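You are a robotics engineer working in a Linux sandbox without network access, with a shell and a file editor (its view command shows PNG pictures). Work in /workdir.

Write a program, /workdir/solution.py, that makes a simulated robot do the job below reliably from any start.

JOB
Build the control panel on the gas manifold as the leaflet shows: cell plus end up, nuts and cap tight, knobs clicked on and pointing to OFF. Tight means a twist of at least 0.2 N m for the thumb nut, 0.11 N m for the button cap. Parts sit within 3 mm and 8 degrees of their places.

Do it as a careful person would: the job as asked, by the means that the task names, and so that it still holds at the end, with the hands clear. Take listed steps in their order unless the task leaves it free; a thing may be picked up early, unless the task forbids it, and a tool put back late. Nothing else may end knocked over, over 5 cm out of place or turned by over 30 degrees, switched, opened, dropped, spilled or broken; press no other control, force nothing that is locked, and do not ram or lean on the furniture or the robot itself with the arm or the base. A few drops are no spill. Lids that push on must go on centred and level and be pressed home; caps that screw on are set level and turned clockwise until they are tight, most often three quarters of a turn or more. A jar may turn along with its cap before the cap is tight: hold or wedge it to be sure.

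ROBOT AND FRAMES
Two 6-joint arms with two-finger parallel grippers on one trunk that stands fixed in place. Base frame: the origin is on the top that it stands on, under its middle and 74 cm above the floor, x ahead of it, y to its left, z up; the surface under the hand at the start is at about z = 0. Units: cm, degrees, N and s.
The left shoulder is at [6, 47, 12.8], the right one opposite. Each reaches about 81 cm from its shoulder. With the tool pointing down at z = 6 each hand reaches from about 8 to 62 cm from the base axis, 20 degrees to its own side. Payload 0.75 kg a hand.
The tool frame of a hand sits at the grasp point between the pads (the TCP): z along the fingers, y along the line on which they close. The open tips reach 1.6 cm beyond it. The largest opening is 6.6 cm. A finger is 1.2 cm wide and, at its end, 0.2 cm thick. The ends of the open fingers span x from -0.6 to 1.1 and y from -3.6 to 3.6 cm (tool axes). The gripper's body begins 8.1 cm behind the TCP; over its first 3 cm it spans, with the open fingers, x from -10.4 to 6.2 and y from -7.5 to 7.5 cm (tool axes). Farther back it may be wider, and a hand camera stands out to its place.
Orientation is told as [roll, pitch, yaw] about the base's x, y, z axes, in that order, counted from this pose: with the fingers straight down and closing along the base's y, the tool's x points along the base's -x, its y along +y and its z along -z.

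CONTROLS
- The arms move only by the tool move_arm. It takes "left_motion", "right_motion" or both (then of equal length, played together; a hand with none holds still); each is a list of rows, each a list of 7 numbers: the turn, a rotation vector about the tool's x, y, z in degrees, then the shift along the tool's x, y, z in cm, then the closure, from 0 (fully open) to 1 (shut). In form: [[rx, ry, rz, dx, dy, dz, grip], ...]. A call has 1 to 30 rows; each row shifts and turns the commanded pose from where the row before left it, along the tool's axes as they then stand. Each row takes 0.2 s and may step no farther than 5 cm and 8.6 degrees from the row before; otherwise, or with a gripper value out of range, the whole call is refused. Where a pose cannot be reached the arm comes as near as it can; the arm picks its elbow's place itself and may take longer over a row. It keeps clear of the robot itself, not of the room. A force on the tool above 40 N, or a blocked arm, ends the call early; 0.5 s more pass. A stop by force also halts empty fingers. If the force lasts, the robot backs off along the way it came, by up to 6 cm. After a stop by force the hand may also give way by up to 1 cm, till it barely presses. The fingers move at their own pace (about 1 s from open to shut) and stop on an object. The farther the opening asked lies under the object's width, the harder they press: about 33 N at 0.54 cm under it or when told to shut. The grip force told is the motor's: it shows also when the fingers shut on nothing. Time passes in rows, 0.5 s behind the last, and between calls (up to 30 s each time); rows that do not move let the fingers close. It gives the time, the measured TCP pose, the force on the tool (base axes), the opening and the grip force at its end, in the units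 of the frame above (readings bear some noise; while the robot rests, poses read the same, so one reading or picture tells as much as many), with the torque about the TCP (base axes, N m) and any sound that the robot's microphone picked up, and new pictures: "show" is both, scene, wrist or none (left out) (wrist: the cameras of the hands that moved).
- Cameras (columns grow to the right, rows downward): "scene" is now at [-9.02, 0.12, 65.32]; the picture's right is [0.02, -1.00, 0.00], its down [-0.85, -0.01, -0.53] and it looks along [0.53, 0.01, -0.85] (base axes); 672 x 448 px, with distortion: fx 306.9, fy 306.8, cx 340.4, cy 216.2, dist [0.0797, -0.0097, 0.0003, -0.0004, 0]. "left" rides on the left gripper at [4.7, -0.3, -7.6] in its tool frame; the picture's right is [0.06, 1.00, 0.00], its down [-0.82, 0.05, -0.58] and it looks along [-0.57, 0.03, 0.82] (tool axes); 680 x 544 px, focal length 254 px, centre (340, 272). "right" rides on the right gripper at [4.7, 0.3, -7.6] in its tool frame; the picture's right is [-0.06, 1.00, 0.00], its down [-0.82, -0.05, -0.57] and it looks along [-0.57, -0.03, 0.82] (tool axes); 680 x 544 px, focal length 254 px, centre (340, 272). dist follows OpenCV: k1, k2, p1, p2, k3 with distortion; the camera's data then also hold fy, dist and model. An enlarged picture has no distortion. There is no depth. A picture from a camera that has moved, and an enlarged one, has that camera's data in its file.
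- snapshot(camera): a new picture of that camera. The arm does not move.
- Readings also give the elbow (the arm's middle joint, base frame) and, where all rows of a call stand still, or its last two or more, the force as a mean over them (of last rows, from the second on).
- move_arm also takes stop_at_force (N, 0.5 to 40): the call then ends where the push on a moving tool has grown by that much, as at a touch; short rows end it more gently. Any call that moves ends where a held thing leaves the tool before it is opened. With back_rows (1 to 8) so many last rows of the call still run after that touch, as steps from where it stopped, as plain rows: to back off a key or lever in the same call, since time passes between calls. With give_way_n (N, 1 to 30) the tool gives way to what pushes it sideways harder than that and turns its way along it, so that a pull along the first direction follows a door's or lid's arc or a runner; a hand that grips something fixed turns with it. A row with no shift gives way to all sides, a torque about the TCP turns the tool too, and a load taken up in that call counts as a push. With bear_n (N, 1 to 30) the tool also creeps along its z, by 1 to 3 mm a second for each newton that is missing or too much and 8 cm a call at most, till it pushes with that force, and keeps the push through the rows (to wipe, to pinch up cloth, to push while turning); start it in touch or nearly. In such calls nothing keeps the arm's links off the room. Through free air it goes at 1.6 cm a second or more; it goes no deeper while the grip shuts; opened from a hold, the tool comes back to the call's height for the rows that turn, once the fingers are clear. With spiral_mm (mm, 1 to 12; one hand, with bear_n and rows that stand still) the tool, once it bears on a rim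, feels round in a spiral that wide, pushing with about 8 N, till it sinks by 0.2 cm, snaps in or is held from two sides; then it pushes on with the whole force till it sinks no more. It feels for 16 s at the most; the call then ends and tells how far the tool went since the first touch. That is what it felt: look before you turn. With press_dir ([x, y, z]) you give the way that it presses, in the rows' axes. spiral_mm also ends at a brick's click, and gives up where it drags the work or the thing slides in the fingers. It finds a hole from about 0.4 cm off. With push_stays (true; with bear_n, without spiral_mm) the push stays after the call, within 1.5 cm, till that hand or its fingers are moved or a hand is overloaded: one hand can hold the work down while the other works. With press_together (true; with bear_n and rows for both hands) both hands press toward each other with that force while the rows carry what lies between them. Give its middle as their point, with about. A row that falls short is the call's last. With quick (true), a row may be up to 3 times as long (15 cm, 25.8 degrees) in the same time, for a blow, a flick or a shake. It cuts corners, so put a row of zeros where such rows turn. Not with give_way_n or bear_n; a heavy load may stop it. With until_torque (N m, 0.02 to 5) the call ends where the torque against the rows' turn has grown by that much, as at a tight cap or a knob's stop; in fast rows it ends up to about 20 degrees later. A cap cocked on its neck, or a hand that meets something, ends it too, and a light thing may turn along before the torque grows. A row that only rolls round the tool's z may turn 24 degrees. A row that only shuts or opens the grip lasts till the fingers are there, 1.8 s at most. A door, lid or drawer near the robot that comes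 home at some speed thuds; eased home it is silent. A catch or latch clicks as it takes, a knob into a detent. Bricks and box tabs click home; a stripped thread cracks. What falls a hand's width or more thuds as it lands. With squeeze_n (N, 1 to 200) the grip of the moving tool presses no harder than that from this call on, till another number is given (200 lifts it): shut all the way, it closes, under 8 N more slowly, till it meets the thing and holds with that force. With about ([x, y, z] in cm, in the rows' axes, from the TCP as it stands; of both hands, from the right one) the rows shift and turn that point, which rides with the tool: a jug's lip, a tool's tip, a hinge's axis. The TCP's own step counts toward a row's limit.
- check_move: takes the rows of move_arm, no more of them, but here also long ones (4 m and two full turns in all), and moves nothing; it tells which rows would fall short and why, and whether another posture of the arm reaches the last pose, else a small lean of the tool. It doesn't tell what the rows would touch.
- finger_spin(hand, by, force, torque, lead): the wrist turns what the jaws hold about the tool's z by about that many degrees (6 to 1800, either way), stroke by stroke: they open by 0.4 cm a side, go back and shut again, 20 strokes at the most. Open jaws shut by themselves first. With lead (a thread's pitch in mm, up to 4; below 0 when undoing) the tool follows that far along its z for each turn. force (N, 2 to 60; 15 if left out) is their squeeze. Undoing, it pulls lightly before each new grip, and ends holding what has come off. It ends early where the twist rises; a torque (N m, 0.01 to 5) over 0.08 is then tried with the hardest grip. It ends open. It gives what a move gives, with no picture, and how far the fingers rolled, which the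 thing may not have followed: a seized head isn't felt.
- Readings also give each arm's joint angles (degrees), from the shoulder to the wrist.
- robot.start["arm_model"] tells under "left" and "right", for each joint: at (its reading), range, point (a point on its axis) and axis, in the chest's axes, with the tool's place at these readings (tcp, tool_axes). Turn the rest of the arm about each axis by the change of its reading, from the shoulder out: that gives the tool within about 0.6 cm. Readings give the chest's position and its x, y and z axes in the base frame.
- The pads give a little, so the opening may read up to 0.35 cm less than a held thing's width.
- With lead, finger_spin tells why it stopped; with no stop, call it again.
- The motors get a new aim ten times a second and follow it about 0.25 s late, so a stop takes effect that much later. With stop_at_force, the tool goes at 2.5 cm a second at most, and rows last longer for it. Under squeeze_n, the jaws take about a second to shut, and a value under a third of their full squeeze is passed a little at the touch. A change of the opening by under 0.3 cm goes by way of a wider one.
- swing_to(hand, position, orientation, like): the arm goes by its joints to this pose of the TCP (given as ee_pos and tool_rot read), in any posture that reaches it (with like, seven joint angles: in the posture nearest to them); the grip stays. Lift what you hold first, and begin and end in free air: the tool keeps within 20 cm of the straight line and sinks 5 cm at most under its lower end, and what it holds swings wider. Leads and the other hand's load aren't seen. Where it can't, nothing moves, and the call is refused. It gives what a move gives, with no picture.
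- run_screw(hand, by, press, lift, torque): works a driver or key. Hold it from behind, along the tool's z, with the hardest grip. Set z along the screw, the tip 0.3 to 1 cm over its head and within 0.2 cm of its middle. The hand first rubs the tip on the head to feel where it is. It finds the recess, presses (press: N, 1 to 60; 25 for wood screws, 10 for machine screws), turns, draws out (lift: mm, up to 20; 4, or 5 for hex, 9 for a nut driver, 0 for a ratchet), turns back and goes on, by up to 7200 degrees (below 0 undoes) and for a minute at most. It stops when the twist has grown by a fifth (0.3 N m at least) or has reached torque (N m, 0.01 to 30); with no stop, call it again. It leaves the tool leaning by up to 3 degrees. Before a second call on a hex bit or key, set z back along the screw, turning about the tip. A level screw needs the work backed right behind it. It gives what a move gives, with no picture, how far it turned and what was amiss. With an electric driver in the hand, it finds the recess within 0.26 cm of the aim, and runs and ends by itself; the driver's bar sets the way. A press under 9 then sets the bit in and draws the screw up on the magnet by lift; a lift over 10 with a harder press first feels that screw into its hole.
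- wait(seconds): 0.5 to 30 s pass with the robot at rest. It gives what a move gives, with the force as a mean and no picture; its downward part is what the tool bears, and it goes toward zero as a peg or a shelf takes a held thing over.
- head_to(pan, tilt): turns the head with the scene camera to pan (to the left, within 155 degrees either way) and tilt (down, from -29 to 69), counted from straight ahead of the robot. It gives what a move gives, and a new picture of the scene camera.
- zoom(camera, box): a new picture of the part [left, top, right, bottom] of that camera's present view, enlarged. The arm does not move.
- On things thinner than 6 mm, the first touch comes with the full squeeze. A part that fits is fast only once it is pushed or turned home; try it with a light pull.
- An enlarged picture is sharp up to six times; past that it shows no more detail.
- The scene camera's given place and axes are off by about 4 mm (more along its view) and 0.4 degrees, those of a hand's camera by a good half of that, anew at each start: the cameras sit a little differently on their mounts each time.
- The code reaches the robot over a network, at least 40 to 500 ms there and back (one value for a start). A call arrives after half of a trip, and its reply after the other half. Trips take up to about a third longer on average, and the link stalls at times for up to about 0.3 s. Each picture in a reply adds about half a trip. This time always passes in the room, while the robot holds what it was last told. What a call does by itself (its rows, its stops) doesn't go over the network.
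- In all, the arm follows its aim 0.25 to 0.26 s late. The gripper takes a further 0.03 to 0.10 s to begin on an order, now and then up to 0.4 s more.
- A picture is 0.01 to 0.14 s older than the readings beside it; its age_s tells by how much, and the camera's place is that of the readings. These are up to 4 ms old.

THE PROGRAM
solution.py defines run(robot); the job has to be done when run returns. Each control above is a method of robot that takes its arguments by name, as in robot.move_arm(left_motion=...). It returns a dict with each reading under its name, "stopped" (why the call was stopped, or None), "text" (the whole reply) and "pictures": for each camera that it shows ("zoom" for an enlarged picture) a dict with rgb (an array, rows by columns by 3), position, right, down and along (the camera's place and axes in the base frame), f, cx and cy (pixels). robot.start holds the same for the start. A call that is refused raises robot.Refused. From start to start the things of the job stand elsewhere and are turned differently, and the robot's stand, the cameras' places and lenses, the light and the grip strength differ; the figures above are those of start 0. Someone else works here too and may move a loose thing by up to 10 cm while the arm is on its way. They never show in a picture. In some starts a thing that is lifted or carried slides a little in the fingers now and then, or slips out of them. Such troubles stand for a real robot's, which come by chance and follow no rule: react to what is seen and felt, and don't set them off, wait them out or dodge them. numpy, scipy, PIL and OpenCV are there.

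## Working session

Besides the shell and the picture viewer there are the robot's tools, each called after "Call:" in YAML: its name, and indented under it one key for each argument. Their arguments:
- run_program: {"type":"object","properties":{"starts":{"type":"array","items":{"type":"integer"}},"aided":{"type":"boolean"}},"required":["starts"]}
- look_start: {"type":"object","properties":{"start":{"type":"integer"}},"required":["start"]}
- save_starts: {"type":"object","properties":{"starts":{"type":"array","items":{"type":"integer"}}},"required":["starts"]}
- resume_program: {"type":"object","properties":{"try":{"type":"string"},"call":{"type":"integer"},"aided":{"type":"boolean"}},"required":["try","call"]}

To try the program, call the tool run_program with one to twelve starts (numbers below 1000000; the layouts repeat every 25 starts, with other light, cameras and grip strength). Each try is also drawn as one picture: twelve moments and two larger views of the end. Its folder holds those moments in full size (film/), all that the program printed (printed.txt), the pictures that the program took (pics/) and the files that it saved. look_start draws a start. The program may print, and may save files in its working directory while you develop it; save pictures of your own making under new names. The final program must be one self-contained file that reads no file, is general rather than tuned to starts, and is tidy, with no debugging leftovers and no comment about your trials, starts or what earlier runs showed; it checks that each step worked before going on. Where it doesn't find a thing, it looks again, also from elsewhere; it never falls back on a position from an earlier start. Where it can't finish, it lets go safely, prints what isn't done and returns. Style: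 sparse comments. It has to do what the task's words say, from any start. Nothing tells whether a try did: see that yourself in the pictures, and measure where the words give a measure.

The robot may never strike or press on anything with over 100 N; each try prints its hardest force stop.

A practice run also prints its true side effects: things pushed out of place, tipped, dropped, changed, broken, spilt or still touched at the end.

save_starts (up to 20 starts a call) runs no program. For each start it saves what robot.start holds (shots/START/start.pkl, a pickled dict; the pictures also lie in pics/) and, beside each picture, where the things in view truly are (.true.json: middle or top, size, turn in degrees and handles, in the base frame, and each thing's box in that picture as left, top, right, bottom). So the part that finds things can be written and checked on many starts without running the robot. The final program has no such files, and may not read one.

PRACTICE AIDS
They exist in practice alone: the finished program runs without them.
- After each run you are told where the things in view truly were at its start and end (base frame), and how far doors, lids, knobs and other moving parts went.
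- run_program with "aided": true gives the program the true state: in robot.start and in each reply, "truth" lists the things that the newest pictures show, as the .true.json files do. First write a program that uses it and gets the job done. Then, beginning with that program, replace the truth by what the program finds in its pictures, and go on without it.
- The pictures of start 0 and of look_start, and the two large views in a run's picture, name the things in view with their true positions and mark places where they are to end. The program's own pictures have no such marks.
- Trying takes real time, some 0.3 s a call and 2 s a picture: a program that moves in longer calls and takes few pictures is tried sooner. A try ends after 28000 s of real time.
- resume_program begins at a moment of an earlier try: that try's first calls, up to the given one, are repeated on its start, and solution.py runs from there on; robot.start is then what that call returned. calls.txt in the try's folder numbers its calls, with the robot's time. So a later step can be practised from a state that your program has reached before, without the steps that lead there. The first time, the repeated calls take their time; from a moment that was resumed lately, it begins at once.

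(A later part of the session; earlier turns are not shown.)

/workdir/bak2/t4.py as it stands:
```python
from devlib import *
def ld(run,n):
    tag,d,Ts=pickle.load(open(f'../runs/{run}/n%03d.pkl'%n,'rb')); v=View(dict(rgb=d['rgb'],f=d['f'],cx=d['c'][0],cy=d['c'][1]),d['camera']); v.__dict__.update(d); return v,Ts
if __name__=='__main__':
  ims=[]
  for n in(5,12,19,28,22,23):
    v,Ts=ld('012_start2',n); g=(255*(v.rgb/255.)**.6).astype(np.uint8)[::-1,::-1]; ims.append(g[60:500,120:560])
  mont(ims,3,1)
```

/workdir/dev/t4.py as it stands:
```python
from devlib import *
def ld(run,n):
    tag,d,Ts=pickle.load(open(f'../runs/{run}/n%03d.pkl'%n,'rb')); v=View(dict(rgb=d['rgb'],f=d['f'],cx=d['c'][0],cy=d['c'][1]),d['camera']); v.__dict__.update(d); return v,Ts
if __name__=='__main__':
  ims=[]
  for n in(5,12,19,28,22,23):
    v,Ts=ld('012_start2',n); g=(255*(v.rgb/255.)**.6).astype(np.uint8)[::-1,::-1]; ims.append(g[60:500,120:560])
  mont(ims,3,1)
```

```bash
cd /workdir/dev; cat p6_arm.py p3_parts.py
```

```text
# ---------------------------------------------------------------- an arm

OPEN = 6.6
WRIST, ALL_JOINTS = [3, 4, 5], [0, 1, 2, 3, 4, 5]


FINGER_LEVELS = ((1.6, -0.23, 0.75, 0.0, 0.22), (-2.9, -1.88, 1.7, 0.44, 2.1), (-5.2, -3.1, 2.6, 0.6, 2.7),
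                 (-6.6, -3.3, 2.7, 0.7, 2.8))
PALM = Shape(box(-3.2, 2.6, -7.5, 7.5, -12.2, -8.4), box(-3.5, 3, -3, 3, -17, -12), box(-11, -3, -2.6, 2.6, -15.5, -9.8),
             box(2.5, 6.4, -1.7, 1.7, -11, -6.9), box(-4.5, 4.5, -4.5, 4.5, -24, -14))


@functools.cache
def fingers(width, margin=0.0):
    """Both fingers in the tool's frame, from their height, x span and y span at some levels."""
    return Shape(*[Hull([(x, s * (width / 2 + y), z + margin) for z, x0, x1, y0, y1 in levels
                         for x in (x0 - margin, x1 + margin) for y in (y0 - margin, y1 + margin)])
                   for s in (1, -1) for levels in zip(FINGER_LEVELS, FINGER_LEVELS[1:])])


def finger_outlines(width):
    ends = (((0.65, -0.013, 1.59), (-0.13, -0.013, 1.59)), ((-0.3, 0.007, 1.39), (-1.3, 0.284, -1.41)),
            ((0.783, 0.267, 1.44), (1.078, 0.885, -0.01)))
    return Shape(*[Wire(*(np.array(pair) + width / 2 * Y) * (1, s, 1)) for pair in ends for s in (1, -1)])


def friction_band(q):
    """How far each joint's aim must lie from its angle to move it back, and forth, against weight and friction."""
    reach = UPPER_ARM * np.sin(np.radians(q[1])) + FOREARM * np.sin(np.radians(q[1] + q[2]))
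    return np.array([[-0.14, -0.13 - 0.05 * reach, -0.78, -0.14, -0.24, -0.16],
                     [0.17, 0.68 - 0.02 * reach, -0.02, 0.15, 0.22, 0.17]])


class Trouble(Exception):
    """A step did not go as planned."""


class Arm:
    """Moves a hand in true poses, making up for the joints' offsets and friction."""

    def __init__(self, robot, side):
        self.robot, self.side = robot, side
        self.offsets = np.zeros(6)
        self.given_mount = inv(read_pose(robot.start, side)) @ camera_of(robot.start['pictures'][side])
        self.mount = self.given_mount
        self.closure, self.load, self.grasp, self.heard = 0.0, None, None, []
        self.first = robot.start['pictures'][side]
        self.mat = mat_colour(self.first)
        self.take(robot.start)
        self.lose_aim()

    def take(self, reply):
        self.reply = reply
        self.q = inverse(self.side, read_pose(reply, self.side))
        self.width = reply[self.side + '_grip_width']
        self.force = np.array(reply[self.side + '_force'])
        self.twist = -read_pose(reply, self.side)[:3, 2] @ reply[self.side + '_torque']
        if reply.get('heard'):
            self.heard += re.findall('snap|click|pop', str(reply['heard']))
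        return reply

    def lose_aim(self):
        self.aim, self.way, self.aim_known = self.q.copy(), np.zeros(6), False

    @property
    def tool(self):
        return forward(self.side, self.q + self.offsets)

    @property
    def clicked(self):
        return bool(self.heard) and not self.popped

    @property
    def popped(self):
        return self.heard[-1:] == ['pop']

    def holds(self, grasp):
        return abs(self.width + 0.12 - grasp.width) < 0.35

    def joints_for(self, T):
        return inverse(self.side, T) - self.offsets

    def reaches(self, T, margin=0.0):
        q = self.joints_for(T)
        return bool((q > LOWER + margin).all() and (q < UPPER - margin).all())

    def rows_between(self, start, end):
        step = inv(forward(self.side, start)) @ forward(self.side, end)
        if norm(step[:3, 3]) < 4.7 and norm(turn_of(step)) < 8.3:
            return [[*map(float, turn_of(step)), *map(float, step[:3, 3]), self.closure]]
        return self.rows_between(start, (start + end) / 2) + self.rows_between((start + end) / 2, end)

    def play(self, rows, aim, **options):
        """Plays rows that lead to a joint aim. Returns why they ended early, or None."""
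        for i in range(0, len(rows), 30):
            reply = self.take(self.robot.move_arm(**{self.side + '_motion': rows[i:i + 30]}, **options))
            short = [key for key in reply if 'out of reach' in key or 'short' in key]
            if reply['stopped'] or short:
                self.lose_aim()
                reason = reply['stopped'] or short[0]
                self.load = None if 'left the tool' in reason else self.load
                return reason
        self.aim = aim.copy()
        return None

    def send(self, aims, **options):
        aims = list(np.clip(aims, LOWER - 2, UPPER + 2))
        rows = [row for start, end in zip([self.aim] + aims, aims) for row in self.rows_between(start, end)]
        return self.play(rows, aims[-1], **options)

    def roll(self, angle, pace, **options):
        """Turns the wrist alone, by about `pace` degrees a row."""
        n = int(abs(angle) / pace) + 1
        self.way[5] = np.sign(angle)
        return self.play([[0, 0, float(angle / n), 0, 0, 0, self.closure]] * n, self.aim + angle * np.eye(6)[5], **options)

    def set_aim(self):
        """Renews the knowledge of the commanded pose, which drifts; the hand must be in free air."""
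        T = forward(self.side, self.q + friction_band(self.q).mean(0))
        angles = Rotation.from_matrix(T[:3, :3] @ DOWN).as_euler('xyz', degrees=True)
        with contextlib.suppress(self.robot.Refused):
            self.take(self.robot.swing_to(hand=self.side, position=T[:3, 3].tolist(), orientation=angles.tolist(),
                                          like=list(self.reply[self.side + '_joint angles'])))
            self.aim, self.way, self.aim_known = inverse(self.side, T), np.zeros(6), True

    def follow(self, path, **options):
        """Leads the joints along a path of angles, each aim ahead of its joint by the friction band."""
        aims, turned, way = [], self.q.copy(), np.zeros(6)
        for q in path:
            moved = np.abs(q - turned) > 0.08
            way, turned = np.where(moved, np.sign(q - turned), way), np.where(moved, q, turned)
            aims.append(q + np.where(way == 0, self.aim - self.q, np.where(way < 0, *friction_band(q))))
        self.way = np.where(way == 0, self.way, way)
        return self.send(aims + aims[-1:], **options)

    def straight(self, A, B, spacing=0.25):
        """True joint angles along the line from A to B, where it is within reach."""
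        start, end = inverse(self.side, A), inverse(self.side, B)
        n = int(max(norm(B[:3, 3] - A[:3, 3]), np.abs(end - start).max() / 5) / spacing) + 2
        s = np.linspace(0, 1, n)[:, None]
        blend = start + s * (end - start)
        poses = np.array([forward(self.side, q) for q in blend])
        poses[:, :3, 3] = A[:3, 3] + s * (B[:3, 3] - A[:3, 3])
        q = inverse(self.side, poses)
        return np.where(((q > LOWER) & (q < UPPER)).all(), q, blend)

    def path(self, goals, speed):
        """Joint angles, a row apart, for straight moves through the goals that ease in and out."""
        rows = []
        for A, B in zip([self.tool, *goals], goals):
            points = self.straight(A, B, 0.6)
            poses = [forward(self.side, q) for q in points]
            steps = np.array([gap(b, a) for a, b in zip(poses, poses[1:])])
            effort = np.r_[0, np.cumsum(np.maximum(norm(steps[:, :3], axis=1) / speed, norm(steps[:, 3:], axis=1) / 38) + 1e-6)]
            if effort[-1] < 0.01 and B is not goals[-1]:
                continue
            n = int(effort[-1] / 0.2) + 2
            pace = np.minimum(np.minimum(np.arange(n) + 0.7, np.arange(n)[::-1] + 0.45), 1)
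            marks = np.cumsum(pace) / pace.sum() * effort[-1]
            rows += list(np.array([np.interp(marks, effort, column) for column in points.T]).T - self.offsets)
        return rows

    def move(self, *goals, speed=18.0, **options):
        stopped = self.follow(self.path(goals, speed), **options)
        if stopped:
            raise Trouble(stopped)

    def raised(self, T, height):
        """T lifted, and drawn in toward the shoulder as far as that takes."""
        T = shifted(T, height * Z)
        w = T[:3, 3] - HAND * T[:3, 2] - shoulder(self.side)
        spare = np.sqrt(max(60.0 ** 2 - w[2] ** 2, 0)) - norm(w[:2])
        return shifted(T, min(spare, 0) * unit(w * (1, 1, 0)))

    def looking_at(self, point, yaw, lean, distance):
        R = tool_axes(yaw, lean)
        return pose(point - distance * R @ turn(-13 * Y) @ Z - R @ self.mount[:3, 3], R)

    def miss(self, goal, point):
        """How far the given point of the tool, and its attitude, are from the goal."""
        return gap(goal @ pose(point), self.tool @ pose(point))

    def rates(self, point):
        """The nudge of a point of the tool for a degree at each joint."""
        J = jacobian(self.side, self.q + self.offsets)
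        return np.r_[np.radians(J[:3] + np.cross(J[3:].T, self.tool[:3, :3] @ point).T), J[3:]]

    def creep(self, shift, steer, point):
        """A short straight step, along with a sideways and spinning correction by the wrist alone."""
        J = self.rates(point)
        change = np.linalg.solve(J, np.r_[shift, 0, 0, 0])
        if norm(steer[:2]) > 0.025 or abs(steer[5]) > 0.1:
            change[WRIST] += np.linalg.solve(J[np.ix_([0, 1, 5], WRIST)], steer[[0, 1, 5]])
        self.step(change)

    def trim(self, goal, point=(0, 0, 0), side=0.08, height=0.2, tilt=1.2, spin=1.0):
        """Closes in on the goal, with as few of the big, sticky joints as will do, and at last with none."""
        limits = np.array([side, side, height, tilt, tilt, spin])
        for attempt in range(6):
            miss = self.miss(goal, point) / limits
            if attempt >= 3:
                miss[2:5] = 0
            if max(norm(miss[:2]), abs(miss[2]), norm(miss[3:5]), abs(miss[5])) < 1:
                return
            J = self.rates(point) / limits[:, None]
            for joints in (WRIST, [1] + WRIST, [0] + WRIST, [0, 1] + WRIST, [1, 2] + WRIST, ALL_JOINTS):
                step = np.zeros(6)
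                step[joints] = np.linalg.lstsq(J[:, joints], miss, rcond=None)[0]
                left = miss - J @ step
                if max(abs(left[2]), norm(left[3:5])) < 0.75 or attempt >= 3:
                    break
            self.step(step)

    def step(self, change, **options):
        """A small change of the joints' angles; joints that are not asked to move keep their aim."""
        way = np.where(np.abs(change) > 0.04, np.sign(change), 0)
        back, forth = friction_band(self.q)
        fresh = self.q + change + (back + forth) / 2 + 0.85 * way * (forth - back) / 2
        aim = np.where(way == 0, self.aim, np.where(way == self.way, self.aim + change, fresh))
        self.way = np.where(way == 0, self.way, way)
        stopped = self.send([(self.aim + aim) / 2, aim], **options)
        if stopped:
            raise Trouble(stopped)

    def relax(self):
        """Eases off till hardly any force is left, so that the hand stays put when it lets go."""
        for _ in range(10):
            excess = self.force - np.clip(self.force, (-3, -3, -np.inf), (3, 3, 2))
            if norm(excess) < 1.5:
                break
            self.way = np.zeros(6)
            self.send([self.aim + np.linalg.solve(self.rates(Z), np.r_[np.clip(excess / 40, -0.15, 0.15), 0, 0, 0])])

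    def feel_for_hole(self, force, width):
        down = self.tool[:3, :3].T @ -Z
        if not self.send([self.aim] * 2, bear_n=force, spiral_mm=width, press_dir=down.tolist()):
            self.lose_aim()

    def set_width(self, width, squeeze=200):
        self.closure = float(np.clip(1 - width / OPEN, 0, 1))
        self.send([self.aim], squeeze_n=squeeze)

    def shoot(self, around=None, size=0.0):
        """A picture from the hand, enlarged to about `size` cm around a point if one is given."""
        if around is None:
            picture = self.robot.snapshot(camera=self.side)['pictures'][self.side]
        else:
            picture = enlarge(self.robot, self.side, self.first, apply(inv(self.tool @ self.mount), around), size)
        view = View(picture)
        view.mat = self.mat
        view.q, view.width = inverse(self.side, view.camera @ inv(self.given_mount)), self.width
        self.place_view(view)
        return view

    def place_view(self, view):
        view.tool = forward(self.side, view.q + self.offsets)
        view.camera = view.tool @ self.mount
        view.cover = [(fingers(round(view.width, 1), 0.07), view.tool)]
        view.blind[:] = 0
        for body, _, _ in view.cover[0][0].members:
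            outline = cv2.convexHull(view.project(apply(view.tool, body.corners)).astype(np.int32))
            cv2.fillConvexPoly(view.blind, outline, 1)


def enlarge(robot, camera, lens, point, height):
    """An enlarged picture about `height` cm high around a point given in the camera's frame."""
    size = np.array(lens['rgb'].shape[1::-1])
    half = size / 2 * np.clip(height / point[2] * lens['f'] / size[1], 1 / 6, 0.95)
    centre = np.clip(point[:2] / point[2] * lens['f'] + (lens['cx'], lens['cy']), half, size - half)
    corners = [int(round(v)) for v in (*(centre - half), *(centre + half))]
    return robot.zoom(camera=camera, box=corners)['pictures']['zoom']


# ---------------------------------------------------------------- the parts
# The manifold's frame lies on the mat under its middle, x to the rear (OFF), y to the gas inlet.

SEATS = (13.6, 6.8, 0.0, -6.8)
STUDS = (18.65, -18.65)
TUBE = -13.33
PLATE_TOP, RAIL_TOP, POST_TOP, TUBE_TOP, STUD_TOP = 0.8, 2.96, 5.18, 6.52, 6.76


def manifold_shape():
    bodies = [box(-3.32, 3.32, -20.68, 20.68, 0, PLATE_TOP, bevel=0.1),
              box(-1.2, 1.2, -9.15, 16.0, PLATE_TOP, RAIL_TOP, bevel=0.06, foot=True),
              (Lathe([(1.075, 2.18), (1.075, TUBE_TOP)], bore=0.75, foot=False), flat_pose(0, TUBE)),
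              (Lathe([(1.27, PLATE_TOP), (1.27, 2.18)]), flat_pose(0, TUBE))]
    for y in SEATS:
        bodies += [Mark((0, y, RAIL_TOP), 0.48),
                   box(-1.68, -1.37, y - 0.98, y + 0.98, PLATE_TOP, 4.15, bevel=0.05, foot=True),
                   box(1.62, 2.26, y + 0.61, y + 0.95, PLATE_TOP, 4.3, bevel=0.05),
                   box(1.62, 2.26, y - 0.95, y - 0.61, PLATE_TOP, 4.3, bevel=0.05)]
    a = np.radians(np.arange(6) * 60)
    for y in STUDS:
        bodies += [Prism(np.c_[0.8 * np.cos(a), y + 0.8 * np.sin(a)], PLATE_TOP, POST_TOP, foot=True),
                   (Lathe([(0.29, POST_TOP), (0.29, STUD_TOP - 0.12), (0.2, STUD_TOP)], foot=False), flat_pose(0, y))]
    return Shape(*bodies)


MANIFOLD = manifold_shape()
FASCIA_TOP = 5.38
MOUTH_HEIGHT = 4.32
MOUTH = Shape(Lathe([(1.075, 3.4), (1.075, MOUTH_HEIGHT)], bore=0.75, foot=False))
LEAFLET = Shape((box(0, 0.3, -21.2, 21.2, 0, 30, foot=True), pose(R=turn(30 * Y))))
CARTON = Shape(box(0, 10, -11, 11, 0, 12.2, foot=True))
WALL = Shape(box(37.5, 42, -80, 80, 69.8, 70))
BOARD = Shape(box(-6.5, 6.5, -6, 6, 0, 1.6), *[Mark((x, y, 1.6), 0.48) for x in (-3.6, 3.6) for y in (-3.25, 3.25)])
BLOCK = Shape(box(-2, 2, -2, 2, 0, 2.2, foot=True), Mark((0, 0, 2.2), 0.75))
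STAND = Shape((Lathe([(5.6, 0), (5.6, 3)]), np.eye(4)), (Lathe([(3.0, 0), (3.0, 42)]), pose(R=turn(-6 * Y))),
              *[(Lathe(profile), flat_pose(6, y)) for y in (47, -47) for profile in ([(11.5, 0), (11.5, 2)], [(8, 0), (7.5, 15)])])


class Grip:
    """A way to hold a part: the point between the pads, their line (None: any across z), the width, the tips' depth.

    A makeshift grip serves only to move the part on the table; one by the corner has the tips' lowest corners at that point.
    """

    def __init__(self, centre, axis, width, depth, makeshift=False, by_corner=False):
        self.centre, self.axis, self.width, self.depth = centre, axis, width, depth
        self.makeshift, self.by_corner = makeshift, by_corner


class Kind:
    """A kind of part, upright on its frame's origin, with x along its nozzle or pointer."""

    def __init__(self, name, colour, body, trim, size, grips, rests, turns=False, ribs=0.0):
        self.name, self.colour, self.grips, self.turns, self.ribs = name, colour, grips, turns, ribs
        self.body, self.trim, self.shape = body, trim, Shape(body, trim)
        self.radius, self.height = size
        self.middle = self.height / 2 * Z
        self.rests = [np.eye(4)] + [self.laid(turn(vector)) for vector in rests]

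    def laid(self, R):
        """The pose in which the part, turned by R, touches the table under its middle."""
        return pose(-R @ self.middle * (1, 1, 0) - Z * (self.shape.cloud(0.1) @ R[2]).min(), R)


VALVE_BRASS = Shape(box(-1.185, 1.185, -1.185, 1.185, 0.86, 3.03, bevel=0.15, foot=True),
                    Lathe([(0.32, 0), (0.445, 0.15), (0.445, 0.86)]), Lathe([(0.745, 3.03), (0.745, 3.67), (0.57, 3.85)]),
                    (Lathe([(0.49, 1.2), (0.49, 2.28), (0.27, 2.56)]), pose(1.9 * Z, turn(90 * Y))))
VALVE = Kind('valve', 'brass', VALVE_BRASS, Shape(Lathe([(0.39, 3.85), (0.39, 5.17)], foot=False, flat=-0.2)), (2.6, 5.2),
             [Grip(2.0 * Z, Y, 2.4, 0.45), Grip(0.7 * X + 1.9 * Z, X, 3.8, 0.6), Grip(2.6 * Z, Z, 5.2, 0.45, True),
              Grip(4.5 * Z, None, 0.7, 0.45, True), Grip(3.45 * Z, None, 1.49, 0.3, True), Grip(0.3 * Z, None, 0.9, 0.45, True)],
             [-90 * Y, 90 * X, -90 * X], turns=True)
CHANNEL = Shape(box(-3, 3, -20.4, 20.4, 1.65, 1.8),
                *[Hull(list(itertools.product((2.85 * s, 2.98 * s), (-20.38, 20.38), (0.02, 1.7)))) for s in (1, -1)],
                *[Wire((3 * s, -20.4, 0), (3 * s, 20.4, 0), 0.4) for s in (1, -1)])
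FASCIA = Kind('fascia', 'steel', CHANNEL,
              Shape(Mark((0, TUBE, 1.8), 1.16), *[Mark((0, y, 1.8), 0.82 if y in SEATS else 0.35) for y in SEATS + STUDS]),
              (20.6, 1.8), [Grip(y * Y + Z, X, 6.0, 0.4) for y in (0, -2, 2, -4, 4)], [], turns=True)
NUT = Kind('thumb nut', 'blue', Shape(Lathe([(1.27, 0.5), (1.27, 1.66)]), Lathe([(0.76, 0), (0.76, 0.5)])),
           Shape(Mark((0, 0, 1.66), 0.327), Mark((0, 0, 0), 0.327, facing=-1)), (1.3, 1.7),
           [Grip(1.1 * Z, None, 2.5, 0.7), Grip(1.1 * Z, None, 2.5, 0.0, True), Grip(0.83 * Z, Z, 1.66, 0.3, True)],
           [180 * Y, 90 * Y], ribs=0.05)
RING = Kind('dial ring', 'steel',
            Shape(Lathe([(2.4, 0), (2.4, 0.24)], bore=2.3, rim=False), Lathe([(2.354, 0.24), (2.354, 1.18)], bore=2.055, foot=False)),
            Shape(Mark((0, 0, 0.2), 0.835), Mark((0, 0, 0), 0.835, facing=-1)), (2.4, 1.2),
            [Grip(0.65 * Z, None, 4.8, 0.3), Grip(0.6 * Z, None, 4.8, 0.0, True)], [180 * Y, 90 * Y])
KNOB = Kind('knob', 'black',
            Shape(Lathe([(1.89, 0), (1.89, 0.51), (1.8, 0.72)], creases=0), Lathe([(1.8, 0.72), (1.717, 2.47), (1.59, 2.6)], foot=False, creases=0)),
            Shape(Mark((0, 0, 2.6), outline=[(0.28, -0.148), (1.6, -0.148), (1.6, 0.148), (0.28, 0.148)])), (1.9, 2.6),
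            [Grip(1.8 * Z, None, 3.5, 0.35), Grip(1.3 * Z, Z, 2.6, 0.3, True)], [180 * Y, 94 * Y], turns=True)
CELL = Kind('cell', 'brass', Shape(Lathe([(0.708, 0.28), (0.708, 3.74)], creases=1)),
            Shape(Lathe([(0.708, 3.74), (0.708, 4.62)], foot=False, creases=1), Lathe([(0.66, 4.62), (0.65, 4.83)], foot=False, creases=1),
                  Lathe([(0.257, 4.83), (0.257, 4.98)]), Hull(list(itertools.product((-0.45, 0.45), (-0.45, 0.45), (0, 0.3))))),
            (0.72, 5.0), [Grip(4.1 * Z, None, 1.42, 0.2), Grip(3.9 * Z, None, 1.42, 0.05), Grip(2.5 * Z, Z, 5.0, 0.3, True)], [90 * Y])
CAP = Kind('button cap', 'red', Shape(Lathe([(1.58, 0), (1.58, 1.9), (1.43, 2.04)])), Shape(Lathe([(0.79, 2.04), (0.79, 2.31)])), (1.6, 2.35),
           [Grip(1.1 * Z, None, 3.15, 0.45), Grip(1.15 * Z, Z, 2.3, 0.3, True), Grip(1.95 * Z, None, 1.58, 0.0, True, True)],
           [180 * Y, 90 * Y], ribs=0.05)


class Thing:
    """A part and its pose; it is `studied` if that was found from several sides."""

    def __init__(self, kind, T, score=0.0, studied=False):
        self.kind, self.T, self.score, self.studied = kind, T, score, studied

    @property
    def middle(self):
        return apply(self.T, self.kind.middle)

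    @property
    def floor(self):
        return apply(self.T, self.kind.shape.cloud(0.2))[:, 2].min()

    @property
    def upright(self):
        return bool(self.T[2, 2] > 0.85)


class Step:
    """A step of the leaflet.

    Heights count from the part's place: at `hover` it is still clear, at `entry` it meets its guides, under `home` it is in,
    and it is not lowered past `floor`. A thread is the twist asked for and the strokes that it takes.
    """

    def __init__(self, kind, places, hover, entry, home, push, lean_cost, floor=-0.5, thread=None):
        self.kind, self.places = kind, [flat_pose(0, y, z) for y, z in places]
        self.hover, self.entry, self.home, self.floor = hover, entry, home, floor
        self.push, self.lean_cost, self.thread = push, lean_cost, thread


STEPS = (Step(VALVE, [(y, 2.1) for y in SEATS], 2.0, 1.2, 0.3, 10, 1.5),
         Step(FASCIA, [(0, FASCIA_TOP - FASCIA.height)], 2.7, 1.9, 0.3, 7, 4),
         Step(NUT, [(y, FASCIA_TOP) for y in STUDS], 2.2, 1.4, 0.9, 6, 1e4, thread=(0.2, 8)),
         Step(RING, [(y, FASCIA_TOP) for y in SEATS], 2.6, 0.7, 0.3, 6, 1.5),
         Step(KNOB, [(y, 5.98) for y in SEATS], 2.1, 1.35, 0.3, 12, 3),
         Step(CELL, [(TUBE, 2.2)], 5.1, 4.35, 1.7, 7, 20, floor=1.15),
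         Step(CAP, [(TUBE, 5.65)], 2.2, 1.3, 0.75, 6, 1e4, thread=(0.11, 4)))
```

```bash
cd /workdir/dev; cat dbg.py; cat t30.py; cat ed.py
```

```text
import pickle, time, traceback
from PIL import Image, ImageDraw
np.set_printoptions(precision=2, suppress=True, linewidth=220)
LOG=open('log.txt','w'); COUNT=[0]
def log(*a): print(*a,file=LOG,flush=True)
def save(name,obj): pickle.dump(obj,open(name+'.pkl','wb'))
def lite(view):
    v=copy.copy(view); v.maps={}; d=dict(v.__dict__); d.pop('tones'); d['cover']=[]; return d
def note(self,tag,view,items,*a):
    t=max(arm.reply['t'] for arm in self.arms)
    if view is None: return log('%6.1f    '%t,tag,*a)
    COUNT[0]+=1; log('%6.1f #%03d'%(t,COUNT[0]),tag,*a)
    im=view.rgb.copy()
    for (shape,T),col in zip(items,itertools.cycle([(0,255,255),(255,0,255),(255,255,0)])):
        P,D,w=view.edges(shape,T,min(.3,4/view.scale_at(T[:3,3])))
        for u in view.project(apply(T,P)).round().astype(int): im[u[1],u[0]]=col
    Image.fromarray(im[::-1,::-1] if hasattr(view,'q') else im).save('n%03d.jpg'%COUNT[0],quality=92)
    if KEEP: save('n%03d'%COUNT[0],(tag,lite(view),[T for s,T in items]))
Bench.note=note; KEEP=True
KINDS=[VALVE,NUT,RING,KNOB,CELL,CAP,FASCIA]
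class Spy:
    def __init__(s,r): s.r=r; s.n=0; s.start=r.start; s.Refused=r.Refused; s.talk=False
    def __getattr__(s,k):
        f=getattr(s.r,k)
        def g(**a):
            s.n+=1; rep=f(**a)
            extra={x:y for x,y in rep.items() if y is not None and x not in('text','pictures','t','truth') and not x.startswith(('left_','right_','chest','head')) and 'joints allow' not in x and not x.startswith('stopped in') and 'stops so far' not in x}
            if k not in('zoom','snapshot') and (s.talk or extra or 'bear_n' in a) and 'until_torque' not in a:
                log('       call',s.n,k,{x:y for x,y in a.items() if 'motion' not in x and x not in('press_dir','hand','about','position','orientation','like')},str(extra)[:260])
            return rep
        return g
def checkpoint(B,name):
    th=lambda t:t and (KINDS.index(t.kind),t.T,t.score,t.studied)
    save('ck_'+name,dict(n=B.robot.n,start=START[0],arms=[{k:(th(v) if k=='load' else v and (v.T,v.width) if k=='grasp' else v) for k,v in a.__dict__.items() if k not in('robot','reply')} for a in B.arms],mis=[th(t) for t in B.misjudged],spot=B.last_spot,err=B.scene_error,M=B.manifold,furn=[T for s,T in B.furniture],loose=[th(t) for t in B.loose],fitted=[th(t) for t in B.fitted]))
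    log('ck',name)
START=[None]
def begin(robot,cls,src=None):
    spy=Spy(robot)
    if src is None:
        START[0]=dict(robot.start); return cls(spy)
    c=pickle.load(open('/workdir/runs/'+src+'.pkl','rb')); START[0]=spy.start=c['start']; spy.n=c['n']; B=cls(spy); th=lambda t:t and Thing(KINDS[t[0]],*t[1:])
    for a,d in zip(B.arms,c['arms']): a.__dict__.update(d); a.load=th(d['load']); a.grasp=d.get('grasp') and Grasp(*d['grasp']); a.take(robot.start)
    B.misjudged=[th(t) for t in c.get('mis',[])]; B.last_spot=c.get('spot'); B.scene_error,B.manifold=c['err'],c['M']; B.furniture=[(f[0],T) for f,T in zip(FURNITURE,c['furn'])]; B.loose=[th(t) for t in c['loose']]; B.fitted=[th(t) for t in c['fitted']]
    B.ground=Terrain([(STAND,np.eye(4)),(MANIFOLD,B.manifold),(WALL,B.manifold)]+B.furniture)
    B.finished=Terrain([(s.kind.shape,B.manifold@T) for s in STEPS for T in s.places],B.ground); return B

def listing(B): log('   LOOSE',[(t.kind.name.split()[-1],*t.middle.round().astype(int)[:2].tolist(),round(float(t.score),1))+((round(float(t.T[2,2]),1),) if t.T[2,2]<.9 else ()) for t in B.loose])
_survey=Bench.survey
def survey(B):
    _survey(B); listing(B)
    if B.tries: B.note('scene',B.scene_view((38,0,0),75),[(t.kind.shape,t.T) for t in B.loose])
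Bench.survey=survey
_advance=Job.advance
def advance(B,step):
    checkpoint(B,str(B.robot.n)); _advance(B,step)
Job.advance=advance
def drive(robot,src=None,ready=True):
    B=begin(robot,Job,src)
    try:
        B.build(ready=ready and src is not None); B.finish(); log('END',[t.kind.name for t in B.loose])
    except Exception as e:
        log('FAILED',traceback.format_exc()[-900:]); print('FAILED',e)
    B.note('end',B.scene_view(B.manifold[:3,3]+4*Z,32),[])
from t4 import *
import re,sys
def vec(s): return np.array([float(x) for x in s.split()])
for d in sorted(glob.glob('../runs/%s_start*'%sys.argv[1])):
    run=d.split('/')[-1]; L=open(d+'/log.txt').read().split('\n'); on=False
    for i,l in enumerate(L):
        if ' PLAN ' in l: on='PLAN knob' in l; side='left' if ' left ' in l else 'right'; lean=l.split()[-1]
        if on and ' hover ' in l:
            n=int(re.search(r'#(\d+)',L[i-1])[1]); v,(load,)=ld(run,n)
            steps=[]
            for x in L[i+1:]:
                if ' step ' in x: steps.append([vec(a) for a in re.findall(r'\[(.*?)\]',x)])
                if 'lowered' in x: break
            res=[x for x in L[i+1:] if 'inserted' in x][0]
            ok='snap' in res
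            pre=[s for s in steps if s[0][2]>1.3]
            m=pre[-1][0] if pre else steps[0][0]
            R=v.tool[:3,:3]; rad=unit((v.tool[:3,3]-shoulder(side))*(1,1,0))
            print(run[9:],'OK' if ok else '--',side[0],'y %.0f'%v.tool[1,3],'q',v.q.round().astype(int)[[1,2,4,5]],'lean',lean,'at entry',m[:3],'radial %.2f'%(m[:3]@rad),'tilt',m[3:].round(1),'n',len(steps))
def sub(path, old, new, count=1):
    s=open(path).read()
    assert s.count(old)>=1, ('missing', path, old[:70])
    assert count!=1 or s.count(old)==1, ('many', path, old[:70])
    open(path,'w').write(s.replace(old,new))
def between(path, a, b, new):
    s=open(path).read(); i=s.index(a); j=s.index(b,i) if b else len(s)
    open(path,'w').write(s[:i]+new+s[j:])
```

```bash
cd /workdir/dev; python3 t30.py 029 | cut -c1-220 | head -120
```

```text
26 OK l y 5 q [46 50 85 36] lean 0 at entry [ 0.02 -0.09  1.49] radial 0.09 tilt [-0.1  0.5 -0.1] n 13
26 OK l y 18 q [ 25  84  72 -87] lean 0 at entry [-0.03 -0.03  1.41] radial -0.00 tilt [ 0. -0. -0.] n 10
26 -- l y 11 q [34 70 77 81] lean 0 at entry [-0.   -0.01  1.38] radial 0.01 tilt [ 0.1 -0.3  0.4] n 6
26 -- l y 11 q [32 73 72 80] lean 0 at entry [-0.    0.05  1.31] radial -0.04 tilt [0.2 0.1 0. ] n 6
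26 -- l y 11 q [31 74 71 83] lean 0 at entry [0.04 0.01 1.33] radial 0.02 tilt [ 0.4 -0.6  0.1] n 9
26 OK l y 11 q [34 70 77 40] lean 0 at entry [-0.1   0.15  1.38] radial -0.18 tilt [0.3 0.7 0.1] n 13
26 OK l y -2 q [53 38 82 18] lean 8 at entry [-0.17  0.13  1.51] radial -0.20 tilt [-0.4  0.5 -0. ] n 18
37 OK l y 19 q [ 24  85  71 -72] lean 0 at entry [-0.01  0.03  1.39] radial -0.03 tilt [0.1 0.1 0.1] n 10
37 OK l y 12 q [33 71 75 -5] lean 0 at entry [ 0.12 -0.04  1.32] radial 0.11 tilt [ 0.3 -0.   0.1] n 16
37 OK l y 5 q [43 54 81 79] lean 0 at entry [ 0.02 -0.02  1.88] radial 0.03 tilt [-0.4  0.1 -0.3] n 11
37 OK l y -1 q [52 38 82 34] lean 7 at entry [-0.02  0.05  1.38] radial -0.05 tilt [-0.2 -0.4 -0.1] n 16
38 OK l y 8 q [ 46  49  86 -17] lean 0 at entry [-0.13  0.01  1.32] radial -0.09 tilt [0.2 0.3 0.1] n 13
38 OK l y 2 q [52 39 82  9] lean 8 at entry [ 0.12 -0.03  1.52] radial 0.10 tilt [-0.6 -0.3  0.2] n 17
38 OK l y -5 q [53 40 65  5] lean 22 at entry [ 0.02 -0.09  1.56] radial 0.09 tilt [-0.8  0.   0.1] n 12
38 -- r y -12 q [42 57 83 27] lean 0 at entry [0.03 0.11 1.32] radial 0.10 tilt [-0.1 -0.1  0. ] n 8
38 -- r y -12 q [29 79 55 32] lean 0 at entry [-0.04  0.    1.42] radial -0.03 tilt [-0.3 -0.4 -0.2] n 9
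38 OK r y -12 q [23 95 35 52] lean 0 at entry [-0.03  0.02  1.34] radial -0.01 tilt [ 0.  -0.1 -0.2] n 16
39 OK l y 19 q [ 25  83  73 -62] lean 0 at entry [ 0.01 -0.03  1.31] radial 0.03 tilt [-0.1  0.2 -0.1] n 10
39 -- l y 5 q [45 52 83 76] lean 0 at entry [ 0.01 -0.12  1.36] radial 0.10 tilt [ 0.1 -0.3  0.1] n 9
39 -- l y 5 q [45 52 83 76] lean 0 at entry [-0.03  0.05  1.41] radial -0.06 tilt [ 0.1 -0.2  0.1] n 8
39 -- l y 5 q [44 52 82 76] lean 0 at entry [-0.17  0.06  1.39] radial -0.15 tilt [ 0.3  0.4 -0.2] n 9
39 OK l y 5 q [45 51 83 31] lean 0 at entry [ 0.07 -0.1   1.31] radial 0.12 tilt [ 0.  -0.4  0.1] n 15
39 OK l y 12 q [34 70 76 18] lean 0 at entry [-0.09  0.08  1.44] radial -0.12 tilt [0.5 0.3 0. ] n 8
39 OK l y -2 q [ 57  30  89 116] lean 8 at entry [-0.04 -0.01  1.65] radial -0.01 tilt [-0.7 -0.1 -0.2] n 18
40 OK l y 9 q [43 53 82 27] lean 0 at entry [0.02 0.04 1.39] radial -0.02 tilt [-0.2  0.  -0. ] n 10
40 OK r y -11 q [42 56 85 33] lean 0 at entry [0.04 0.12 1.42] radial 0.11 tilt [ 0.  -0.2 -0. ] n 13
40 -- l y 2 q [ 51  40  81 -25] lean 8 at entry [ 0.05 -0.07  1.48] radial 0.09 tilt [-0.2 -0.4  0.2] n 13
40 OK l y 2 q [ 45  53  67 -34] lean 8 at entry [-0.1   0.19  1.33] radial -0.21 tilt [0.2 1.4 0.2] n 11
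40 OK r y -5 q [54 35 93 82] lean 0 at entry [0.07 0.08 1.6 ] radial 0.11 tilt [ 0.2 -0.8  0. ] n 19
41 OK l y 13 q [ 39  62  80 -27] lean 0 at entry [-0.01  0.03  1.36] radial -0.03 tilt [ 0.2 -0.1  0.3] n 13
41 -- l y 0 q [49 47 70 23] lean 15 at entry [ 0.2  -0.26  1.32] radial 0.33 tilt [-1.3 -0.3  0. ] n 14
41 -- l y 1 q [40 65 49 27] lean 15 at entry [ 0.15 -0.15  1.4 ] radial 0.21 tilt [-0.7  0.2  0.3] n 12
41 -- l y 1 q [35 79 31 34] lean 15 at entry [ 0.01 -0.23  1.31] radial 0.19 tilt [-1.1 -0.5 -0.5] n 16
41 OK l y 6 q [ 50  43  87 -19] lean 0 at entry [ 0.01 -0.03  1.47] radial 0.03 tilt [-0.  0. -0.] n 13
41 -- l y -0 q [ 56  31  84 -10] lean 7 at entry [ 0.03 -0.03  1.54] radial 0.04 tilt [ 0.1 -0.2  0. ] n 15
41 -- l y -0 q [ 54  37  79 -10] lean 7 at entry [ 0.09 -0.14  1.32] radial 0.17 tilt [-1.1 -1.2  0.2] n 12
41 -- l y -0 q [ 50  43  74 -11] lean 7 at entry [ 0.06 -0.08  1.31] radial 0.10 tilt [ 0.5 -1.  -0.1] n 10
41 OK r y -6 q [ 47  48  83 -22] lean 0 at entry [-0.01  0.04  1.41] radial 0.02 tilt [ 0.1  0.  -0.3] n 13
41 OK l y 0 q [55 36 81 54] lean 15 at entry [-0.16  0.15  1.38] radial -0.22 tilt [ 0.3 -0.4 -0.4] n 18
43 OK l y 14 q [ 37  64  78 -18] lean 0 at entry [-0.07  0.11  1.32] radial -0.13 tilt [-0.4  0.5 -0. ] n 10
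43 OK l y 7 q [ 48  44  87 -82] lean 0 at entry [-0.07  0.02  1.41] radial -0.06 tilt [0.2 0.  0. ] n 16
43 OK l y 0 q [56 32 83 18] lean 8 at entry [ 0.1  -0.04  1.41] radial 0.09 tilt [-0.4 -0.   0.2] n 22
43 OK l y -6 q [ 59  29  72 144] lean 22 at entry [ 0.03 -0.08  1.32] radial 0.08 tilt [-0.2 -0.4 -0.2] n 19
44 OK l y 6 q [49 44 88 31] lean 0 at entry [-0.07  0.05  1.39] radial -0.08 tilt [0.1 0.9 0.2] n 13
44 -- l y 13 q [38 63 80 37] lean 0 at entry [-0.09  0.08  1.41] radial -0.12 tilt [0.  0.4 0. ] n 10
44 OK l y 13 q [28 80 58 37] lean 0 at entry [ 0.09 -0.02  1.47] radial 0.08 tilt [ 0.2 -0.5  0.1] n 12
44 -- l y -0 q [ 50  43  75 -21] lean 15 at entry [-0.01 -0.03  1.32] radial 0.02 tilt [ 0.3 -0.2 -0.1] n 10
44 -- l y -0 q [ 39  69  46 -47] lean 15 at entry [-0.09 -0.02  1.38] radial -0.04 tilt [ 0.1 -0.2  0. ] n 13
44 OK l y -0 q [ 37  84  36 -89] lean 15 at entry [ 0.03 -0.04  1.4 ] radial 0.05 tilt [ 0.3 -0.4  0. ] n 14
44 -- l y -7 q [ 52  46  58 145] lean 30 at entry [ 0.14 -0.53  1.32] radial 0.52 tilt [-1.8 -0.7 -0.6] n 11
44 OK l y -7 q [ 51  47  57 146] lean 30 at entry [-0.02  0.06  1.51] radial -0.06 tilt [-0.2  0.7  0.2] n 13
50 OK l y 14 q [37 64 78  2] lean 0 at entry [-0.02 -0.03  1.36] radial 0.01 tilt [-0.2  0.4 -0. ] n 10
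50 OK l y 7 q [48 46 84 25] lean 0 at entry [-0.02  0.06  1.31] radial -0.06 tilt [-0.1  0.1 -0.2] n 11
50 OK l y 0 q [ 50  43  73 -43] lean 15 at entry [ 0.05 -0.07  1.33] radial 0.09 tilt [-0.2 -0.6  0.3] n 18
50 OK l y -6 q [56 35 64  2] lean 23 at entry [ 0.06 -0.15  1.33] radial 0.16 tilt [-1.  -0.5 -0.1] n 15
53 OK l y 2 q [43 54 82 29] lean 0 at entry [-0.01 -0.04  1.36] radial 0.03 tilt [ 0.   0.4 -0.3] n 14
53 OK l y 9 q [ 33  71  77 -54] lean 0 at entry [-0.07  0.08  1.33] radial -0.11 tilt [0.4 0.1 0.2] n 12
53 OK l y -4 q [53 38 82 12] lean 8 at entry [ 0.1  -0.14  1.56] radial 0.17 tilt [-0.9 -0.2  0.2] n 15
53 OK l y -10 q [  55   41   64 -124] lean 30 at entry [ 0.03 -0.05  1.49] radial 0.06 tilt [ 0.4  0.6 -0.1] n 14
54 OK l y 7 q [48 44 87 12] lean 0 at entry [ 0.01 -0.01  1.33] radial 0.01 tilt [ 0.2  0.  -0.1] n 12
54 OK l y 14 q [37 65 78 17] lean 0 at entry [-0.01 -0.    1.38] radial -0.01 tilt [-0.2  0.4 -0.1] n 11
54 OK l y 0 q [  50   44   74 -137] lean 15 at entry [ 0.02 -0.04  1.52] radial 0.04 tilt [-0.2  0.1  0. ] n 12
54 OK l y -6 q [59 29 72 23] lean 23 at entry [-0.01  0.02  1.45] radial -0.02 tilt [-0.1  0.2  0.1] n 18
61 -- l y 19 q [ 29  79  79 -52] lean 8 at entry [ 0.1  -0.12  1.38] radial 0.16 tilt [-0.7 -0.2  0.1] n 7
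61 OK l y 19 q [ 20  91  62 -72] lean 8 at entry [ 0.02 -0.08  1.32] radial 0.07 tilt [-0.1 -0.5  0. ] n 7
61 OK l y 11 q [43 56 93 36] lean 15 at entry [ 0.01 -0.04  1.58] radial 0.04 tilt [-0.2  0.4 -0.3] n 4
61 OK l y 5 q [ 47  49  86 -52] lean 0 at entry [-0.14  0.13  1.33] radial -0.19 tilt [ 0.6  0.2 -0.1] n 13
61 -- l y -2 q [53 38 81  3] lean 8 at entry [ 0.15 -0.3   1.42] radial 0.33 tilt [-1.8 -1.6 -0. ] n 17
61 -- l y -1 q [ 31  91  16 -72] lean 8 at entry [ 0.07 -0.06  1.66] radial 0.09 tilt [-0.9  0.2  0.1] n 17
```

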